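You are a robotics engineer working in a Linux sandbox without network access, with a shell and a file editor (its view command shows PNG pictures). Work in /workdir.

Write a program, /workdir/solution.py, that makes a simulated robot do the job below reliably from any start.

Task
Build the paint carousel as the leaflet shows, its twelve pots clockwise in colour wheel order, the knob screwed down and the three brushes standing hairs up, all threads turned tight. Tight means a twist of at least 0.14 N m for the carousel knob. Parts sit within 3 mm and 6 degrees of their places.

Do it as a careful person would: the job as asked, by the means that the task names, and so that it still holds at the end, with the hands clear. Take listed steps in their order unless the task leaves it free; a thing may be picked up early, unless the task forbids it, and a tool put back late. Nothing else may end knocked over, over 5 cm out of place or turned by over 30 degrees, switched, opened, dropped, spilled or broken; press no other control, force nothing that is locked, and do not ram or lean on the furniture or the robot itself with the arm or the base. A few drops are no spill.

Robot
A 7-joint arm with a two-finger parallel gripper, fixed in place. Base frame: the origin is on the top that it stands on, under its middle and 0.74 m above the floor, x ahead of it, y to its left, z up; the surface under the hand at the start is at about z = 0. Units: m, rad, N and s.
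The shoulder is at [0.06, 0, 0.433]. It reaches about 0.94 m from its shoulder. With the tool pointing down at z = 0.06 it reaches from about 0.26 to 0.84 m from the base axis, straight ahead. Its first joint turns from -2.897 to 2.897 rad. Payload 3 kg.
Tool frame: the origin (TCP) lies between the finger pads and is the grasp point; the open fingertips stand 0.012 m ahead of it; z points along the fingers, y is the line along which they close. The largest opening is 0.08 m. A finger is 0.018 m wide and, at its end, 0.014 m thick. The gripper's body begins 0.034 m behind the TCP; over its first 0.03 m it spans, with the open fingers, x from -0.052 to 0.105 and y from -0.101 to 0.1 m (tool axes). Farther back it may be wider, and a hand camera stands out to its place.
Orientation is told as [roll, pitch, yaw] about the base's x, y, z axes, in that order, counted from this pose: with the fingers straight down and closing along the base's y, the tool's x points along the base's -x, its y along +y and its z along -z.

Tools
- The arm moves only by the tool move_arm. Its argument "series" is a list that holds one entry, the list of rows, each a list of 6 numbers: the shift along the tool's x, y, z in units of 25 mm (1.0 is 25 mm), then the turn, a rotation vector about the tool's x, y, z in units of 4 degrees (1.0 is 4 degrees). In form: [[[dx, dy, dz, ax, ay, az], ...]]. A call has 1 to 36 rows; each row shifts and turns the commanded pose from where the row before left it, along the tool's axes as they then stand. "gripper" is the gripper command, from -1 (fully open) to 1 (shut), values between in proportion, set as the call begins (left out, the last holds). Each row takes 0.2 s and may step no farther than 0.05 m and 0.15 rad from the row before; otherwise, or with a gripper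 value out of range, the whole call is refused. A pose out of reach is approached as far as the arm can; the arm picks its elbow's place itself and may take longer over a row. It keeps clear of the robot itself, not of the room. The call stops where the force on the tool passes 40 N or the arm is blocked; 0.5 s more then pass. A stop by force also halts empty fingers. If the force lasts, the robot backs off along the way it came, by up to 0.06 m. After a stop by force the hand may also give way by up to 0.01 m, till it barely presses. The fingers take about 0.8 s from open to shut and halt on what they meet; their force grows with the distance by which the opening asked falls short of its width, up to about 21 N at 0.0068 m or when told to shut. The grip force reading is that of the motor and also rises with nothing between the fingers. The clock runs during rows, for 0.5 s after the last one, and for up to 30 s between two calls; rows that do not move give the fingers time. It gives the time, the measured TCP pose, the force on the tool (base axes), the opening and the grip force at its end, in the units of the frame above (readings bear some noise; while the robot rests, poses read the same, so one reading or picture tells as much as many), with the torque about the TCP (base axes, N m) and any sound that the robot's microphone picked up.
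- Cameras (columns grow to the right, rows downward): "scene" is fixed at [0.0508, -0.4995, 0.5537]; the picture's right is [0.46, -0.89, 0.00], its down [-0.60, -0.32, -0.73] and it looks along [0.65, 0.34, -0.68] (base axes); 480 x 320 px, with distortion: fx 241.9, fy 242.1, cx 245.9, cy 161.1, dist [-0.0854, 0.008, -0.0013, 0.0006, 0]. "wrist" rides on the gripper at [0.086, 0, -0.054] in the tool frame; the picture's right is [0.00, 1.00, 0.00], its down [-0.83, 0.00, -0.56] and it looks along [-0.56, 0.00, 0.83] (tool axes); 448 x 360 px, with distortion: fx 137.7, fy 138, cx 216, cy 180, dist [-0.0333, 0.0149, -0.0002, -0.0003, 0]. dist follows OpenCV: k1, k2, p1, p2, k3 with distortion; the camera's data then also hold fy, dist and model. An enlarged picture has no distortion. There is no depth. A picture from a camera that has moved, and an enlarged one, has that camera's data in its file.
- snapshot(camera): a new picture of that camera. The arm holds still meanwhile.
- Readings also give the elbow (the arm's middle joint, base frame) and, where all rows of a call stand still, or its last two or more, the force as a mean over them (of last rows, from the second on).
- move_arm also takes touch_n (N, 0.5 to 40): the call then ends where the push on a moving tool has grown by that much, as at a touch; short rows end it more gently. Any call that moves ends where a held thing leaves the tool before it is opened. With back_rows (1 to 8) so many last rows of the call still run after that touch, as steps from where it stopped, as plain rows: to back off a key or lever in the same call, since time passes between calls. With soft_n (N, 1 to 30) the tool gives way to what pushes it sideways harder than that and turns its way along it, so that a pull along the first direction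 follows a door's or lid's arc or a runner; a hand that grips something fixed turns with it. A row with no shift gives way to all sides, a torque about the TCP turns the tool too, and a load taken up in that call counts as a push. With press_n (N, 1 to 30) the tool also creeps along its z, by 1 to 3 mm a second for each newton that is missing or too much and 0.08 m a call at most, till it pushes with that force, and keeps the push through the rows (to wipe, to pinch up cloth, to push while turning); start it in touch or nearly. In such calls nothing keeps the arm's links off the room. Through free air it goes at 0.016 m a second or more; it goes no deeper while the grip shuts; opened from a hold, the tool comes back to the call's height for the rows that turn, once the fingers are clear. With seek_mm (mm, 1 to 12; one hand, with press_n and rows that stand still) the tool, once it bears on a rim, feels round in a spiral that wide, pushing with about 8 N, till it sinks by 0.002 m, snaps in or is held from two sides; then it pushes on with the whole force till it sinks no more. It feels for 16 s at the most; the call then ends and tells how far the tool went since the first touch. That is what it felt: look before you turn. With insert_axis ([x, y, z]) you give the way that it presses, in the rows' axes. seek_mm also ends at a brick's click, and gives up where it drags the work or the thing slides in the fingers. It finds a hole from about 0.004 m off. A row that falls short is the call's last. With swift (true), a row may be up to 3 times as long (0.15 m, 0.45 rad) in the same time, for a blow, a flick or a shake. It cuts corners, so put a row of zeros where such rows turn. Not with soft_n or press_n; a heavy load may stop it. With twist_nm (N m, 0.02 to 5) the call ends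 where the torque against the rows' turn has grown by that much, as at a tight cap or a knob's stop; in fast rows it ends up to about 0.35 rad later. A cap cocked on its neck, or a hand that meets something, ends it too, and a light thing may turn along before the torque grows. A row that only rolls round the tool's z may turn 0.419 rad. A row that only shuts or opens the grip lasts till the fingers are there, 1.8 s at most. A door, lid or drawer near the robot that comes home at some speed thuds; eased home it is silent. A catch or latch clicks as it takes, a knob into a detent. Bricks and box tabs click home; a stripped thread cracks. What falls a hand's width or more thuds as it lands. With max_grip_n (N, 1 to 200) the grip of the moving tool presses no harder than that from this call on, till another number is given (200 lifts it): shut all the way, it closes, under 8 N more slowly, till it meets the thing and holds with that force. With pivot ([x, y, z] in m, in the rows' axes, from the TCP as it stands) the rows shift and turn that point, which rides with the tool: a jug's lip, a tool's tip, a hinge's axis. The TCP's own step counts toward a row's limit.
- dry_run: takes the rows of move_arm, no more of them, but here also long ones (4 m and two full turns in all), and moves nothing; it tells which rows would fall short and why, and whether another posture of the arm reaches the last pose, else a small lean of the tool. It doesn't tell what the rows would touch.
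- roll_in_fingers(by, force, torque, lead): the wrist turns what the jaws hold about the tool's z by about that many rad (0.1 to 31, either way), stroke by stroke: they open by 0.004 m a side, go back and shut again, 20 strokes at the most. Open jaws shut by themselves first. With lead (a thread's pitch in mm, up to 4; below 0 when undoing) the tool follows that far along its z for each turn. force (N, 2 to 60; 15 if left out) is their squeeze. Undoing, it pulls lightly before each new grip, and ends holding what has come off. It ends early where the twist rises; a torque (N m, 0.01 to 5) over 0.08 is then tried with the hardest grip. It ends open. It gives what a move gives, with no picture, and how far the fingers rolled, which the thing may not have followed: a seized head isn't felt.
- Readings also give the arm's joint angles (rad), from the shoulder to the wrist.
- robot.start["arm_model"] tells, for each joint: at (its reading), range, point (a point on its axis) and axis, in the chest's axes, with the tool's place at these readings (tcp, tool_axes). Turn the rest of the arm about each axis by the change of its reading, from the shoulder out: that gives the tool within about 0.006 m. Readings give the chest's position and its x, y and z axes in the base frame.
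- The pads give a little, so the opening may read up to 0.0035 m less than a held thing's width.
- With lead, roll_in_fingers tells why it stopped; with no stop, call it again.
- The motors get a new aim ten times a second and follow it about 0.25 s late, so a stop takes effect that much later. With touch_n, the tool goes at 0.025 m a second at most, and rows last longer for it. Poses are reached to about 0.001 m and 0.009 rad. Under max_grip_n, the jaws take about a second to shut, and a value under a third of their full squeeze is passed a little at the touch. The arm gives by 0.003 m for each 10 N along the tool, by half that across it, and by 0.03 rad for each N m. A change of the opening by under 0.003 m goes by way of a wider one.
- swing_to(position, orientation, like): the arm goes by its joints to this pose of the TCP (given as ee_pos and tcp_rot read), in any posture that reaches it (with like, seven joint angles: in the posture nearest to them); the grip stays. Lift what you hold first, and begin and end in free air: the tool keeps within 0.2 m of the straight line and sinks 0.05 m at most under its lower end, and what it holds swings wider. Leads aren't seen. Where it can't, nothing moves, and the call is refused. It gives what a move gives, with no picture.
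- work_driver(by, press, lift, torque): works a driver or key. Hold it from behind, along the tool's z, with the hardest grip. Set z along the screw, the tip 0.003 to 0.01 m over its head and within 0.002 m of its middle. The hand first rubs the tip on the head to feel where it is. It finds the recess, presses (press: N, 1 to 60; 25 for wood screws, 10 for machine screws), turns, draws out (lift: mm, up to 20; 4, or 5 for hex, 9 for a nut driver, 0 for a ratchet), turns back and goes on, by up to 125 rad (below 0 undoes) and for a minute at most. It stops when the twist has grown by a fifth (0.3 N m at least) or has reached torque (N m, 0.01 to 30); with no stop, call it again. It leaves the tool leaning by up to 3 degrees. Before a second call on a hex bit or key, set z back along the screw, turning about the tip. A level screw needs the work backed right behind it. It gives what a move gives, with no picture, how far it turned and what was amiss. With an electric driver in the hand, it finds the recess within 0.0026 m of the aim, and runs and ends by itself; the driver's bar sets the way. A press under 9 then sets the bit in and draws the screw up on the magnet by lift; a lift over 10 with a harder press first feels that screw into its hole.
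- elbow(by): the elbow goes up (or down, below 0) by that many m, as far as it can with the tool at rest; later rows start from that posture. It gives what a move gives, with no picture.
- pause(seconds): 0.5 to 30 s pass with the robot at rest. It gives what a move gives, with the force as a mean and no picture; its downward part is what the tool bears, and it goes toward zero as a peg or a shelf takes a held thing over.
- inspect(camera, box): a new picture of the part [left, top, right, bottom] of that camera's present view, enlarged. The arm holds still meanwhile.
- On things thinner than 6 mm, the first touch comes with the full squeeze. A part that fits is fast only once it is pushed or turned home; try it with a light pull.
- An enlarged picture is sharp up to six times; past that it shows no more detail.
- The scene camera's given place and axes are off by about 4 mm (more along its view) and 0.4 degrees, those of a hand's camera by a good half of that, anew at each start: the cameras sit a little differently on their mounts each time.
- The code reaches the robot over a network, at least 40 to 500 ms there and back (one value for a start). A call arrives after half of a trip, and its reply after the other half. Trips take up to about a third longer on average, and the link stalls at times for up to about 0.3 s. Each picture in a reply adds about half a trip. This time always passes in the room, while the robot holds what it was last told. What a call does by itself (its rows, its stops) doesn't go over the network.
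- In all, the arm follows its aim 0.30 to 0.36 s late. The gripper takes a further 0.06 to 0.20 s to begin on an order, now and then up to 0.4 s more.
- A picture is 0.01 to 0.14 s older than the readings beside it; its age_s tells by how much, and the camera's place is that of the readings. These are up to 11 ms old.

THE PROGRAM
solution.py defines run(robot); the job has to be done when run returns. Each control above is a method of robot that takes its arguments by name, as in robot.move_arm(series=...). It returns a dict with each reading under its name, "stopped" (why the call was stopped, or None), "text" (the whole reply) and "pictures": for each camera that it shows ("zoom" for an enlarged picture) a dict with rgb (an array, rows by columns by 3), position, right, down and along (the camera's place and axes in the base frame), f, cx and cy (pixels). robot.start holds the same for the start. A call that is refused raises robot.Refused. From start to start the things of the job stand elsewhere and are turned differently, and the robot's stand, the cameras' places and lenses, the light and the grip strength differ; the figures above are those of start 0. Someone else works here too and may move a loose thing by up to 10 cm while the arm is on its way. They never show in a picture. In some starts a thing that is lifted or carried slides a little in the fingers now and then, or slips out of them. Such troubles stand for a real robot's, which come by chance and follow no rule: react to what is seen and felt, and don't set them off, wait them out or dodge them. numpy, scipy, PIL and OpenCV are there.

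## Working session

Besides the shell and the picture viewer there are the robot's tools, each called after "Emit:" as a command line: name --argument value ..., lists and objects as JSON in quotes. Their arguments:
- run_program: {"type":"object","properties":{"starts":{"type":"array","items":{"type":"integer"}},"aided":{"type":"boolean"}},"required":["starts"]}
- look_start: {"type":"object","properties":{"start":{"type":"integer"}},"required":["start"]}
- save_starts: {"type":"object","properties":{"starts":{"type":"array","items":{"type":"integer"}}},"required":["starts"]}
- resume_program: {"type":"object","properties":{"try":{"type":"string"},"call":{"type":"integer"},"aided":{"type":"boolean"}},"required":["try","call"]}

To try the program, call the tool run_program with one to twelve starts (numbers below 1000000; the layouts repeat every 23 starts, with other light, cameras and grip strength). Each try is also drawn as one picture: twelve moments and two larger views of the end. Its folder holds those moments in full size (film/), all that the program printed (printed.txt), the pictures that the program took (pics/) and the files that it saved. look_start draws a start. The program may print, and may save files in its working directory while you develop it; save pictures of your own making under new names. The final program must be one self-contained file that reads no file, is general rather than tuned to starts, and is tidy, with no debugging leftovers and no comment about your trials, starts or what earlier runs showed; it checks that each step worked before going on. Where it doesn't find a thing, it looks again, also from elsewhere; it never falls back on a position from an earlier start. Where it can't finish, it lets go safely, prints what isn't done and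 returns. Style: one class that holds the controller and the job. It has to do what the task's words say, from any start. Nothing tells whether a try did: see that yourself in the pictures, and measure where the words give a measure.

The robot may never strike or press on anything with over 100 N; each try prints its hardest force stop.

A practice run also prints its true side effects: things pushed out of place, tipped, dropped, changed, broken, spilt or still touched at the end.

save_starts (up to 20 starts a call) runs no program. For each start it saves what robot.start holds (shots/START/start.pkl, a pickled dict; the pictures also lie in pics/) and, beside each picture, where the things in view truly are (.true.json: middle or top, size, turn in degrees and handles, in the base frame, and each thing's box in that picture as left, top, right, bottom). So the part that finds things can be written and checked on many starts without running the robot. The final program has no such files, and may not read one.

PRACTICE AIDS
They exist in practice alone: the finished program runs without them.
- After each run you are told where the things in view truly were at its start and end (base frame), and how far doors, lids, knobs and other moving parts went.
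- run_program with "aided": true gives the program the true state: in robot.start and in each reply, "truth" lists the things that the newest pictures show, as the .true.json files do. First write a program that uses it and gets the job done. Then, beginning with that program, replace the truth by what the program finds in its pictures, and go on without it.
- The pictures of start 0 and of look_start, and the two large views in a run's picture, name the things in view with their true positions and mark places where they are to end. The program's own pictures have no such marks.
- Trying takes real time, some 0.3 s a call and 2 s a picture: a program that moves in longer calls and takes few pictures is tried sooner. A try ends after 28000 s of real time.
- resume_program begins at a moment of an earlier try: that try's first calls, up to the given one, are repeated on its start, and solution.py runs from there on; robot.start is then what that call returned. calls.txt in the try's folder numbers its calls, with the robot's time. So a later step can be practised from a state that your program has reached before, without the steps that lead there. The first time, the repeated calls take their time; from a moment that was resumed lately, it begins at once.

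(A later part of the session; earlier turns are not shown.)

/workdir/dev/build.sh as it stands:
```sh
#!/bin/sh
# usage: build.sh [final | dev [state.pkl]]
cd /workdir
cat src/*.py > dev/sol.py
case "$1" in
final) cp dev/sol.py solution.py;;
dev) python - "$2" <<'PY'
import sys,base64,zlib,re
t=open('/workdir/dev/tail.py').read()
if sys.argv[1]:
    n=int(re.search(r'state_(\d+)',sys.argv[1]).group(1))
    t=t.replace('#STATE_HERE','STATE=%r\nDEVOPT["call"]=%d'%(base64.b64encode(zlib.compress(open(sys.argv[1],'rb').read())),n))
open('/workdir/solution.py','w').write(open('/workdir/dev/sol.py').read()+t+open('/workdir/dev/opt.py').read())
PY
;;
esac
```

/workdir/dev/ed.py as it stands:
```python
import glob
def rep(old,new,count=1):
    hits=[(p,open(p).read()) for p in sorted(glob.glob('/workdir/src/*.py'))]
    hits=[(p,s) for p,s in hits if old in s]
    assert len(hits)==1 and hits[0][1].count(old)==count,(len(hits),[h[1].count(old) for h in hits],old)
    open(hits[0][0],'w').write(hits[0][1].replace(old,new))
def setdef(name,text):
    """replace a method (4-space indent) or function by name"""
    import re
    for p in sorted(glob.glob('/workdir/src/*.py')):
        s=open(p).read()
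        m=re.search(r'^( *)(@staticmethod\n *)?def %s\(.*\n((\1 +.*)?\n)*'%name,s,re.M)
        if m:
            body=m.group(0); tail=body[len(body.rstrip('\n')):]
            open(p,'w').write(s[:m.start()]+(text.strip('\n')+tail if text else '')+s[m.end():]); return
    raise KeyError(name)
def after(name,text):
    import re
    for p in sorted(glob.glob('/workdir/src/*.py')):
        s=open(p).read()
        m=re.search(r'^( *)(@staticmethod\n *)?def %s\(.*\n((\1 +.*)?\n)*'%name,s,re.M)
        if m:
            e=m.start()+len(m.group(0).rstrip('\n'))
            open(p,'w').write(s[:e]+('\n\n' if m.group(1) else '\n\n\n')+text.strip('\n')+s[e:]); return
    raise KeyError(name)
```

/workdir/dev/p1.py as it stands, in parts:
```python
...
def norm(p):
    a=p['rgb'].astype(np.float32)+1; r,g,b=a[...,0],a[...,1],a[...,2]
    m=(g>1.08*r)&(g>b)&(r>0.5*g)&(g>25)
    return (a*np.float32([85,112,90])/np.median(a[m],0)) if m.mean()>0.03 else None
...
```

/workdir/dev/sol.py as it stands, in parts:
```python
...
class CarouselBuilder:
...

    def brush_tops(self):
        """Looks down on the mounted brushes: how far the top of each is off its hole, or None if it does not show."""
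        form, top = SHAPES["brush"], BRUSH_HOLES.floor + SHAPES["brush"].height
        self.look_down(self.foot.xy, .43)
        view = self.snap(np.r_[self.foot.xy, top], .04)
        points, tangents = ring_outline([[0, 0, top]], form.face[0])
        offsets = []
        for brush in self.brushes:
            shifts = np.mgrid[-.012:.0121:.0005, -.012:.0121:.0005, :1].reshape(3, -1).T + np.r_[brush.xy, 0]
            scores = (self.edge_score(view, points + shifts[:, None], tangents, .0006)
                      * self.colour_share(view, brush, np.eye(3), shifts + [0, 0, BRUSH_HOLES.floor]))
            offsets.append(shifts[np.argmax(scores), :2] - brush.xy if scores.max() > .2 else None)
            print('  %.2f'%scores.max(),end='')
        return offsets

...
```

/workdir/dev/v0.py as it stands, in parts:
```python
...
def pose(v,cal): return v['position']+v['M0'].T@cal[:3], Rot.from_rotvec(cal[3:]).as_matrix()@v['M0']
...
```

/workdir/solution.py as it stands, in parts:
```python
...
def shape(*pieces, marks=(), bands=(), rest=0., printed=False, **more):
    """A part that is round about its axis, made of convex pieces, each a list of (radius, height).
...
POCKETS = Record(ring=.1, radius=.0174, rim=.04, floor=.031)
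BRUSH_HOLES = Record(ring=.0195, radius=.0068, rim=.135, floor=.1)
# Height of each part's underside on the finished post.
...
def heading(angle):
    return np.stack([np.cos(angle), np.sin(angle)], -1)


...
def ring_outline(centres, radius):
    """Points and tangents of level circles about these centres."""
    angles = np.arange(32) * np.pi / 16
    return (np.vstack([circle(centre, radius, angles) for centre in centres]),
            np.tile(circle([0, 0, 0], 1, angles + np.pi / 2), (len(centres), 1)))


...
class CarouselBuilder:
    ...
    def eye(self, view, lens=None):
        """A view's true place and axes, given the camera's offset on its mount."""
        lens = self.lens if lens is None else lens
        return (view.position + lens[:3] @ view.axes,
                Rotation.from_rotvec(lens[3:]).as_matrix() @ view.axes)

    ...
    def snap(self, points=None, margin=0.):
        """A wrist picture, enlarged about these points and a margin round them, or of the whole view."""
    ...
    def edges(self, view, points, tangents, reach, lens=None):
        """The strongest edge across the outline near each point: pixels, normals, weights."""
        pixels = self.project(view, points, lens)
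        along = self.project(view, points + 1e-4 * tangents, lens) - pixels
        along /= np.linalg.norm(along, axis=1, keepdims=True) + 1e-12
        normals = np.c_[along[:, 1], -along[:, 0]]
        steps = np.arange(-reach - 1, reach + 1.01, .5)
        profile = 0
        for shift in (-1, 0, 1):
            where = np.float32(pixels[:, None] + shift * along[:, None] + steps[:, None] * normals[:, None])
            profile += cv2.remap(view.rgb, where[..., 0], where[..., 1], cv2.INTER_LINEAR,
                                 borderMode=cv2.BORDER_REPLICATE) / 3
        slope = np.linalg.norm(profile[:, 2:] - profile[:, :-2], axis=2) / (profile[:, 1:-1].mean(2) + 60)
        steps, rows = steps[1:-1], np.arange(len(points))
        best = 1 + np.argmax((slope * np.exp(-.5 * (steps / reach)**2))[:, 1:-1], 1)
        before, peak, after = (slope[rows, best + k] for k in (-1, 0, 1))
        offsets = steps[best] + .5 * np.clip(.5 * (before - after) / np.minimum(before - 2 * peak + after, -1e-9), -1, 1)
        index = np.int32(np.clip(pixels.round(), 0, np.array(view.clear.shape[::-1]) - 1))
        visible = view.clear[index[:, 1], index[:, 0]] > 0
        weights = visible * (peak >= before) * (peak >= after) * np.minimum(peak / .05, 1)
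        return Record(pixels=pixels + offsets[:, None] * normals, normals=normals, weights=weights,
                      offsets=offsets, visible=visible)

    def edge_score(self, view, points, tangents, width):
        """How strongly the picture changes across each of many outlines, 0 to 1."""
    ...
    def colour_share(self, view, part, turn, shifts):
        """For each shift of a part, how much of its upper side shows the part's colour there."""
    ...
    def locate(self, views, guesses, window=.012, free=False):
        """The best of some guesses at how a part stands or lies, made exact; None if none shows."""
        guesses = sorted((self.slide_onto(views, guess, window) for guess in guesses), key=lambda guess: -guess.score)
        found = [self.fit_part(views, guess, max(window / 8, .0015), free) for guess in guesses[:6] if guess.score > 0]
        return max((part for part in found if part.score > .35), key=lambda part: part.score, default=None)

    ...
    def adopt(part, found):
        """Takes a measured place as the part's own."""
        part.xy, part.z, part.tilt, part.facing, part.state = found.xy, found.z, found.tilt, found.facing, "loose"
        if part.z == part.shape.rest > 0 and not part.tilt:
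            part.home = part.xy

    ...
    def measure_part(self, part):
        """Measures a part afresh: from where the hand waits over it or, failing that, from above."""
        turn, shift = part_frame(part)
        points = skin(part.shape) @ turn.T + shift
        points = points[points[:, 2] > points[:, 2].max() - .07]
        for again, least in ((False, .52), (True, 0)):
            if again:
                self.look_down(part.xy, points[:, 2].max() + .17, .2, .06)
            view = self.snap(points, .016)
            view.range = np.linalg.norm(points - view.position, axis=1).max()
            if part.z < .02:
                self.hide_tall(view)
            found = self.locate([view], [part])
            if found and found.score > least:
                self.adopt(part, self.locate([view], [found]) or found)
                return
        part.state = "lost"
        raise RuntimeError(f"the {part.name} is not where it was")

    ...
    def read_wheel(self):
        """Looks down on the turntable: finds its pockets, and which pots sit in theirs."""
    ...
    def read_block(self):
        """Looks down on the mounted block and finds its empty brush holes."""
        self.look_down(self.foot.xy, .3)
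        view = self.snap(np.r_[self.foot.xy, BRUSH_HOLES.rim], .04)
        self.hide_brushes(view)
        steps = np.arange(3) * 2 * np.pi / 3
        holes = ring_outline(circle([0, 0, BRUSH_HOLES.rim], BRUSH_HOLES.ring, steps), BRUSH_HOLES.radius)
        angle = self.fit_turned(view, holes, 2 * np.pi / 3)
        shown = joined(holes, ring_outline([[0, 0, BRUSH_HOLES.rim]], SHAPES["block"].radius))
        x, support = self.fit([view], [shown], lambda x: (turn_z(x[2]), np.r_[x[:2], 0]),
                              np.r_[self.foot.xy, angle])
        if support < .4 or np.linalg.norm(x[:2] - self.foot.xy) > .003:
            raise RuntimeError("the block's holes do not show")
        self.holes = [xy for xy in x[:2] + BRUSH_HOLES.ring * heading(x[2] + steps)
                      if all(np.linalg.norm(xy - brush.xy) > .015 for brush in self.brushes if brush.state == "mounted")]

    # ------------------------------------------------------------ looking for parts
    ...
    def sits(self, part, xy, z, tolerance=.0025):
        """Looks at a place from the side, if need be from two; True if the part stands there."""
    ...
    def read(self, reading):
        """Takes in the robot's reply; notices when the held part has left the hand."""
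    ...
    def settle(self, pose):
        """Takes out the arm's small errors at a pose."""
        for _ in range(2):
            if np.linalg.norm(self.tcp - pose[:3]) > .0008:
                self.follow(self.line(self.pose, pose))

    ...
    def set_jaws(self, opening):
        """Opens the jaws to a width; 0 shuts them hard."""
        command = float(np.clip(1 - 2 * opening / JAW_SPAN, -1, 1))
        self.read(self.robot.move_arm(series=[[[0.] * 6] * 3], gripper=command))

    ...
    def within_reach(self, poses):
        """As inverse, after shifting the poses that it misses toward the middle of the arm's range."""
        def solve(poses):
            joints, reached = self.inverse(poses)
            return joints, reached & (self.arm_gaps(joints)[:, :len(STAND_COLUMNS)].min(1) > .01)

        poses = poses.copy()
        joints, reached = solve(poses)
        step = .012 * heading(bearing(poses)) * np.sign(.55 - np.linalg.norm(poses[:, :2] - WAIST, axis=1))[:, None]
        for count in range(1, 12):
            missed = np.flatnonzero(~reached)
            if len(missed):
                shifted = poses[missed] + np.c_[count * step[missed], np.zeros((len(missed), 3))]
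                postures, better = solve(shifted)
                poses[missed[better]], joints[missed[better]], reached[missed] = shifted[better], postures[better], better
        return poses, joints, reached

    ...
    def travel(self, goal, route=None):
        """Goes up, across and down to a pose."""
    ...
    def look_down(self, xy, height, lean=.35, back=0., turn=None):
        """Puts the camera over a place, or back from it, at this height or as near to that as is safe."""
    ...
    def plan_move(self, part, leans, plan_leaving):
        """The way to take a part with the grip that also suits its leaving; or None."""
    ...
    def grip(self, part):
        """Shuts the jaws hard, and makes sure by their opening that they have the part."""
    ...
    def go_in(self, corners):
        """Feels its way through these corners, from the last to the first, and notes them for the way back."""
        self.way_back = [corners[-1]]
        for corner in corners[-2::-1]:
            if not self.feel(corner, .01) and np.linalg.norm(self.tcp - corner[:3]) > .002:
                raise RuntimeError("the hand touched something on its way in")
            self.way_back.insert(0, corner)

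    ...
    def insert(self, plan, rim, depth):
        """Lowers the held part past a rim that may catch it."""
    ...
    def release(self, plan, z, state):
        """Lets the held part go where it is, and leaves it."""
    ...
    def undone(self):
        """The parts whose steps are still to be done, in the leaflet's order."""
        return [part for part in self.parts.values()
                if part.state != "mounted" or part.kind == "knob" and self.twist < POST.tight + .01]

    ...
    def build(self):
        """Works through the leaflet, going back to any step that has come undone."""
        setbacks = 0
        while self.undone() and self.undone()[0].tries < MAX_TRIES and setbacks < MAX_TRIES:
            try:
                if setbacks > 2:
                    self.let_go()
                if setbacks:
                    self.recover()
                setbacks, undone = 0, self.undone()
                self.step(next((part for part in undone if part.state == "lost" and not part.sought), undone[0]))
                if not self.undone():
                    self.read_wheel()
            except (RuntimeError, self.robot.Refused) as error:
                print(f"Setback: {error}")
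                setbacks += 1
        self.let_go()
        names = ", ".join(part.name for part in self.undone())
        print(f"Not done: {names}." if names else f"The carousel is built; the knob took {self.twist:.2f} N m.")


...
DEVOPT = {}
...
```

```bash
cd /workdir; cat > /tmp/e1.py <<'EOF'
import sys; sys.path.insert(0,'/workdir/dev')
from ed import *
setdef('brush_tops','''
    def read_brush(self, brush):
        """Looks down on a mounted brush: how far its top leans out from its hole, or None if it does not show."""
        radius, top = brush.shape.face
        self.look_down(self.foot.xy, .43)
        view = self.snap(np.r_[self.foot.xy, brush.z + top], .04)
        points, tangents = ring_outline([[0, 0, top]], radius)
        shifts = np.mgrid[-.012:.0121:.0005, -.012:.0121:.0005, :1].reshape(3, -1).T + np.r_[brush.xy, brush.z]
        scores = (self.edge_score(view, points + shifts[:, None], tangents, .0006)
                  * self.colour_share(view, brush, np.eye(3), shifts))
        return shifts[np.argmax(scores), :2] - brush.xy if scores.max() > .2 else None
''')
after('tighten','''
    def straighten(self, brush, offset):
        """Grips a brush whose top leans out from its hole by this offset, and stands it upright."""
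        plan = self.plan_move(brush, brush.shape.leans, lambda hold: Record(cost=0))
        if plan is None:
            return
        tilt = offset / (brush.shape.height - BRUSH_HOLES.pivot)
        way_in = np.array([plan.pose, *plan.empty]) + np.r_[tilt * (brush.shape.grip[1] - BRUSH_HOLES.pivot), 0, 0, 0]
        self.set_jaws(plan.hold.opening)
        self.travel(way_in[-1])
        self.go_in(way_in)
        self.settle(way_in[0])
        self.grip(brush)
        self.held, self.hold = brush, plan.hold
        self.settle(plan.pose - [0, 0, 0, 0, tilt @ heading(plan.pose[3])])
        self.release(plan, brush.z, "mounted")

    def check_work(self):
        """Looks the finished carousel over, and stands up any brush that leans in its hole."""
        self.read_wheel()
        for brush in self.brushes:
            for _ in range(3):
                offset = self.read_brush(brush)
                if offset is None and not self.sits(brush, brush.xy, brush.z):
                    brush.state = "lost"
                if offset is None or np.linalg.norm(offset) < .005:
                    break
                self.straighten(brush, offset)
''')
rep('''                if not self.undone():
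                    self.read_wheel()''','''                if not self.undone():
                    self.check_work()''')
rep("rim=.135, floor=.1)","rim=.135, floor=.1, pivot=.02)")
rep('''                self.adopt(part, self.locate([view], [found]) or found)
''','''                again = self.locate([view], [found])
                self.adopt(part, again if again and again.score > found.score - .05 else found)
''')
rep('''        for again, least in ((False, .52), (True, 0)):
            if again:
''','''        for from_above, least in ((False, .52), (True, 0)):
            if from_above:
''')
EOF
python /tmp/e1.py
cat > dev/opt.py <<'EOF'
def _pre(c):
    b = c.parts["brush 3"]
    b.state, b.xy, b.z, b.tilt = "mounted", np.array([.3297, .475]), .1, 0.
    c.check_work()
DEVOPT["pre"] = _pre
EOF
sh dev/build.sh dev runs/039_start139/state_0796.pkl; python -c "import ast;ast.parse(open('solution.py').read())"
```

```text
(no output)
```

Emit:
resume_program --try "039_start139" --call 835 --aided true

```text
start 139: the program ran to its end; ended at 1830 s after 20 calls; force stops 0; side effects: none; picture: runs/043_start139/film.png
truly, at the start (base frame, m): carousel foot middle [0.34, 0.492, 0.074], turned -4.0 degrees; bronze washer middle [0.21, 0.558, 0.014], turned -92.0 degrees; pot turntable middle [0.257, 0.755, 0.024], turned 103.0 degrees; red paint pot middle [0.516, -0.036, 0.023], turned 104.0 degrees; coral paint pot middle [0.582, 0.071, 0.023], turned 12.0 degrees; orange paint pot middle [0.314, 0.347, 0.023], turned -114.0 degrees; amber paint pot middle [0.353, 0.237, 0.023], turned 22.0 degrees; yellow paint pot middle [0.203, 0.152, 0.023], turned 98.0 degrees; lime paint pot middle [0.372, 0.157, 0.023], turned 153.0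 degrees; green paint pot middle [0.259, 0.27, 0.023], turned 176.0 degrees; teal paint pot middle [0.335, -0.017, 0.023], turned -42.0 degrees; blue paint pot middle [0.383, -0.096, 0.023], turned 179.0 degrees; indigo paint pot middle [0.428, 0.237, 0.023], turned -67.0 degrees; violet paint pot middle [0.398, -0.004, 0.023], turned -158.0 degrees; magenta paint pot middle [0.251, -0.023, 0.023], turned -18.0 degrees; spacer sleeve middle [0.175, 0.483, 0.01], turned 82.0 degrees
truly, at the end (base frame, m): pot turntable middle [0.34, 0.492, 0.051], turned -26.0 degrees; red paint pot middle [0.431, 0.45, 0.054], turned 129.0 degrees; coral paint pot middle [0.396, 0.411, 0.054], turned -61.0 degrees; orange paint pot middle [0.348, 0.393, 0.054], turned -150.0 degrees; amber paint pot middle [0.298, 0.403, 0.054], turned 12.0 degrees; yellow paint pot middle [0.256, 0.436, 0.054], turned -125.0 degrees; lime paint pot middle [0.24, 0.485, 0.054], turned -164.0 degrees; green paint pot middle [0.249, 0.536, 0.054], turned -167.0 degrees; teal paint pot middle [0.283, 0.576, 0.054], turned 11.0 degrees; blue paint pot middle [0.333, 0.592, 0.054], turned -129.0 degrees; indigo paint pot middle [0.383, 0.582, 0.054], turned -54.0 degrees; violet paint pot middle [0.422, 0.549, 0.054], turned -135.0 degrees; magenta paint pot middle [0.439, 0.501, 0.054], turned 107.0 degrees; brush block middle [0.339, 0.492, 0.115], turned -1.0 degrees; stencil brush middle [0.329, 0.474, 0.176], turned -147.0 degrees; stencil brush middle [0.331, 0.509, 0.176], turned 121.0 degrees
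The carousel is built; the knob took 0.21 N m.
```

```bash
cd /workdir; cut -c1-250 runs/043_start139/log.txt | head -70; ls runs/043_start139 runs/043_start139/pics
```

```text
> check_work
  > read_wheel
    > look_down [0.3392 0.4923] 0.4300
      > travel [0.3699 0.5465 0.3498 1.055  0.35  ] [[[[0.3699 0.5463 0.3486 1.059  0.351 ]],[[0.3699 0.5465 0.3498 1.055  0.35  ]],[[0.3699 0.5465 0.3498 1.055  0.35  ]]],[ 1.0548  0.541  -0.      1.4648 -0.0001  1.4857  0.    ]]
        #797 move_arm t=1795 rows=2 {} [0.3699, 0.5464, 0.3507] F [0.2, -0.4, 0.1] T [-0.01, 0.0, 0.01] w 0.0268 0.1  
    #798 inspect [149, 92, 282, 199]
    fit read_wheel [0.3397 0.493  5.8382] support 0.65
  < read_wheel  p0 [0.43 0.45] centre [0.3397 0.493 ] 
  > read_brush brush 1
    > look_down [0.3392 0.4923] 0.4300
      > travel [0.3699 0.5465 0.3498 1.055  0.35  ] [[[[0.3699 0.5464 0.3507 1.0503 0.35  ]],[[0.3699 0.5465 0.3498 1.055  0.35  ]],[[0.3699 0.5465 0.3498 1.055  0.35  ]]],[ 1.0548  0.541  -0.      1.4648 -0.0001  1.4857  0.    ]]
        #799 move_arm t=1798 rows=2 {} [0.3687, 0.5468, 0.3494] F [-0.5, -0.6, 0.5] T [-0.03, 0.0, 0.0] w 0.0268 0.1  
    #800 inspect [175, 113, 256, 178]
  < read_brush [ 0.0005 -0.0005]  
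  > read_brush brush 2
    > look_down [0.3392 0.4923] 0.4300
      > travel [0.3699 0.5465 0.3498 1.055  0.35  ] [[[[0.3687 0.5468 0.3494 1.059  0.351 ]],[[0.3699 0.5465 0.3498 1.055  0.35  ]],[[0.3699 0.5465 0.3498 1.055  0.35  ]]],[ 1.0548  0.541  -0.      1.4648 -0.0001  1.4857  0.    ]]
        #801 move_arm t=1800 rows=2 {} [0.3702, 0.546, 0.3495] F [-0.4, -0.6, -0.1] T [0.0, 0.03, 0.02] w 0.0268 0.0  
    #802 inspect [176, 113, 257, 178]
  < read_brush [0.001  0.0005]  
  > read_brush brush 3
    > look_down [0.3392 0.4923] 0.4300
      > travel [0.3699 0.5465 0.3498 1.055  0.35  ] [[[[0.3702 0.546  0.3495 1.059  0.351 ]],[[0.3699 0.5465 0.3498 1.055  0.35  ]],[[0.3699 0.5465 0.3498 1.055  0.35  ]]],[ 1.0548  0.541  -0.      1.4648 -0.0001  1.4857  0.    ]]
        #803 move_arm t=1803 rows=2 {} [0.3694, 0.5467, 0.3493] F [0.2, 0.5, -0.2] T [0.02, -0.03, 0.0] w 0.0268 0.1  
    #804 inspect [174, 112, 256, 177]
  < read_brush [0.0035 0.0075]  
  > straighten brush 3 [0.0035 0.0075]
    > plan_move brush 3 [10] fn
    < plan_move plan([ 0.3297  0.475   0.221   0.9444 -0.55  ] cost 1.61 z 0.100 tilt 0.00 n3/1)  
    #805 move_arm t=1806 rows=3 {gripper:0.3400} [0.3694, 0.5467, 0.3493] F [-0.24, 0.24, 0.03] T [0.0, 0.0, 0.0] w 0.0268 0.2  
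    > travel [ 0.3324  0.4808  0.31    0.9444 -0.55  ]
      #806 move_arm t=1809 rows=10 {} [0.3328, 0.4812, 0.3112] F [1.0, -0.7, -0.4] T [0.0, -0.02, -0.02] w 0.0268 0.0  
    #807 move_arm t=1814 rows=11 {touch_n:4.0000} [0.3332, 0.4809, 0.2209] F [-0.1, 0.0, -0.1] T [0.0, -0.02, 0.01] w 0.0268 0.0  
    #808 move_arm t=1816 rows=3 {gripper:1.0000} [0.3332, 0.4808, 0.2209] F [0.04, -0.1, 0.09] T [0.01, 0.01, 0.01] w 0.0101 29.6  
    #809 move_arm t=1818 rows=2 {} [0.3296, 0.4757, 0.2218] F [0.5, -0.1, -0.4] T [-0.04, 0.03, 0.0] w 0.0101 30.4  
    #810 move_arm t=1819 rows=2 {} [0.3293, 0.4747, 0.2208] F [0.4, 1.0, 1.5] T [0.05, 0.0, -0.01] w 0.0101 30.2  
    > release plan([ 0.3297  0.475   0.221   0.9444 -0.55  ] cost 1.61 z 0.100 tilt 0.00 n3/1) 0.1000 mounted
      #811 move_arm t=1821 rows=3 {gripper:0.3400} [0.3294, 0.4747, 0.2209] F [-0.04, -0.28, 0.16] T [0.02, 0.0, 0.03] w 0.0262 0.1  
      #812 move_arm t=1823 rows=4 {} [0.3299, 0.474, 0.2329] F [0.1, -0.2, -0.2] T [0.01, -0.02, -0.02] w 0.0262 0.0  
      #813 move_arm t=1825 rows=5 {} [0.3288, 0.4742, 0.3096] F [0.1, 0.3, 0.2] T [0.02, 0.0, -0.01] w 0.0262 0.0  
  > read_brush brush 3
    > look_down [0.3392 0.4923] 0.4300
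      > travel [0.3699 0.5465 0.3498 1.055  0.35  ] [[[[ 0.3288  0.4742  0.3096  0.9422 -0.614 ]],arr(9, 5),[[0.3699 0.5465 0.3498 1.055  0.35  ]]],[ 1.0548  0.541  -0.      1.4648 -0.0001  1.4857  0.    ]]
        #814 move_arm t=1828 rows=10 {} [0.3708, 0.5468, 0.3488] F [0.3, 0.3, 0.3] T [0.01, 0.0, -0.01] w 0.0262 0.0  
    #815 inspect [176, 112, 257, 177]
  < read_brush [-0.001  0.   ]  
> build
  > let_go
    #816 move_arm t=1830 rows=2 {touch_n:10.0000} [0.3709, 0.5469, 0.3487] F [-0.04, 0.12, -0.21] T [-0.01, 0.04, -0.05] w 0.0262 0.0  
cpu total 1
runs/043_start139:
calls.txt
f0798_read_wheel.jpg
film
film.png
log.txt
pics
printed.txt
solution.py

runs/043_start139/pics:
906_zoom.json
906_zoom.png
908_zoom.json
908_zoom.png
910_zoom.json
910_zoom.png
912_zoom.json
912_zoom.png
923_zoom.json
923_zoom.png
```

```bash
cd /workdir; : > dev/opt.py; sh dev/build.sh dev; awk 'length>120{print FILENAME": "FNR": "length}' src/*.py; python - <<'EOF'
import ast,re,collections
s=open('/workdir/dev/sol.py').read(); t=ast.parse(s)
words=collections.Counter(re.findall(r'[A-Za-z_]\w*',s))
for n in ast.walk(t):
    if isinstance(n,ast.FunctionDef):
        if words[n.name]<2: print('unused def',n.name)
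        st={x.id for x in ast.walk(n) if isinstance(x,ast.Name) and isinstance(x.ctx,ast.Store)}|{a.arg for a in n.args.args}
        ld={x.id for x in ast.walk(n) if isinstance(x,ast.Name) and isinstance(x.ctx,ast.Load)}
        u=st-ld-{'_'}
        if u: print(n.name,'unused',u)
    if isinstance(n,ast.keyword) and n.arg and words[n.arg]<2: print('kw once',n.arg)
for n in t.body:
    if isinstance(n,ast.Assign) and words[n.targets[0].id]<2: print('unused const',n.targets[0].id)
EOF
```

```text
src/40_measure.py: 35: 121
src/40_measure.py: 484: 121
src/50_move.py: 106: 122
unused def __init__
kw once flags
kw once press_n
kw once seek_mm
kw once insert_axis
kw once gripper
kw once orientation
kw once like
kw once seconds
kw once endpoint
kw once loss
kw once x_scale
kw once max_nfev
kw once f_scale
kw once torque
kw once returnPoints
```

```bash
cd /workdir; cat > /tmp/e2.py <<'EOF'
import sys; sys.path.insert(0,'/workdir/dev')
from ed import *
rep('''        offsets = steps[best] + .5 * np.clip(.5 * (before - after) / np.minimum(before - 2 * peak + after, -1e-9), -1, 1)
''','''        summit = .5 * (before - after) / np.minimum(before - 2 * peak + after, -1e-9)
        offsets = steps[best] + .5 * np.clip(summit, -1, 1)
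''')
rep('''        self.holes = [xy for xy in x[:2] + BRUSH_HOLES.ring * heading(x[2] + steps)
                      if all(np.linalg.norm(xy - brush.xy) > .015 for brush in self.brushes if brush.state == "mounted")]
''','''        filled = [brush.xy for brush in self.brushes if brush.state == "mounted"]
        self.holes = [xy for xy in x[:2] + BRUSH_HOLES.ring * heading(x[2] + steps)
                      if all(np.linalg.norm(xy - other) > .015 for other in filled)]
''')
rep('''                poses[missed[better]], joints[missed[better]], reached[missed] = shifted[better], postures[better], better
''','''                poses[missed[better]], joints[missed[better]] = shifted[better], postures[better]
                reached[missed] = better
''')
EOF
python /tmp/e2.py; sh dev/build.sh final; cp solution.py dev/final_candidate_0315.py; sh dev/build.sh dev; python -c "import ast;ast.parse(open('solution.py').read())"
```

```text
(no output)
```

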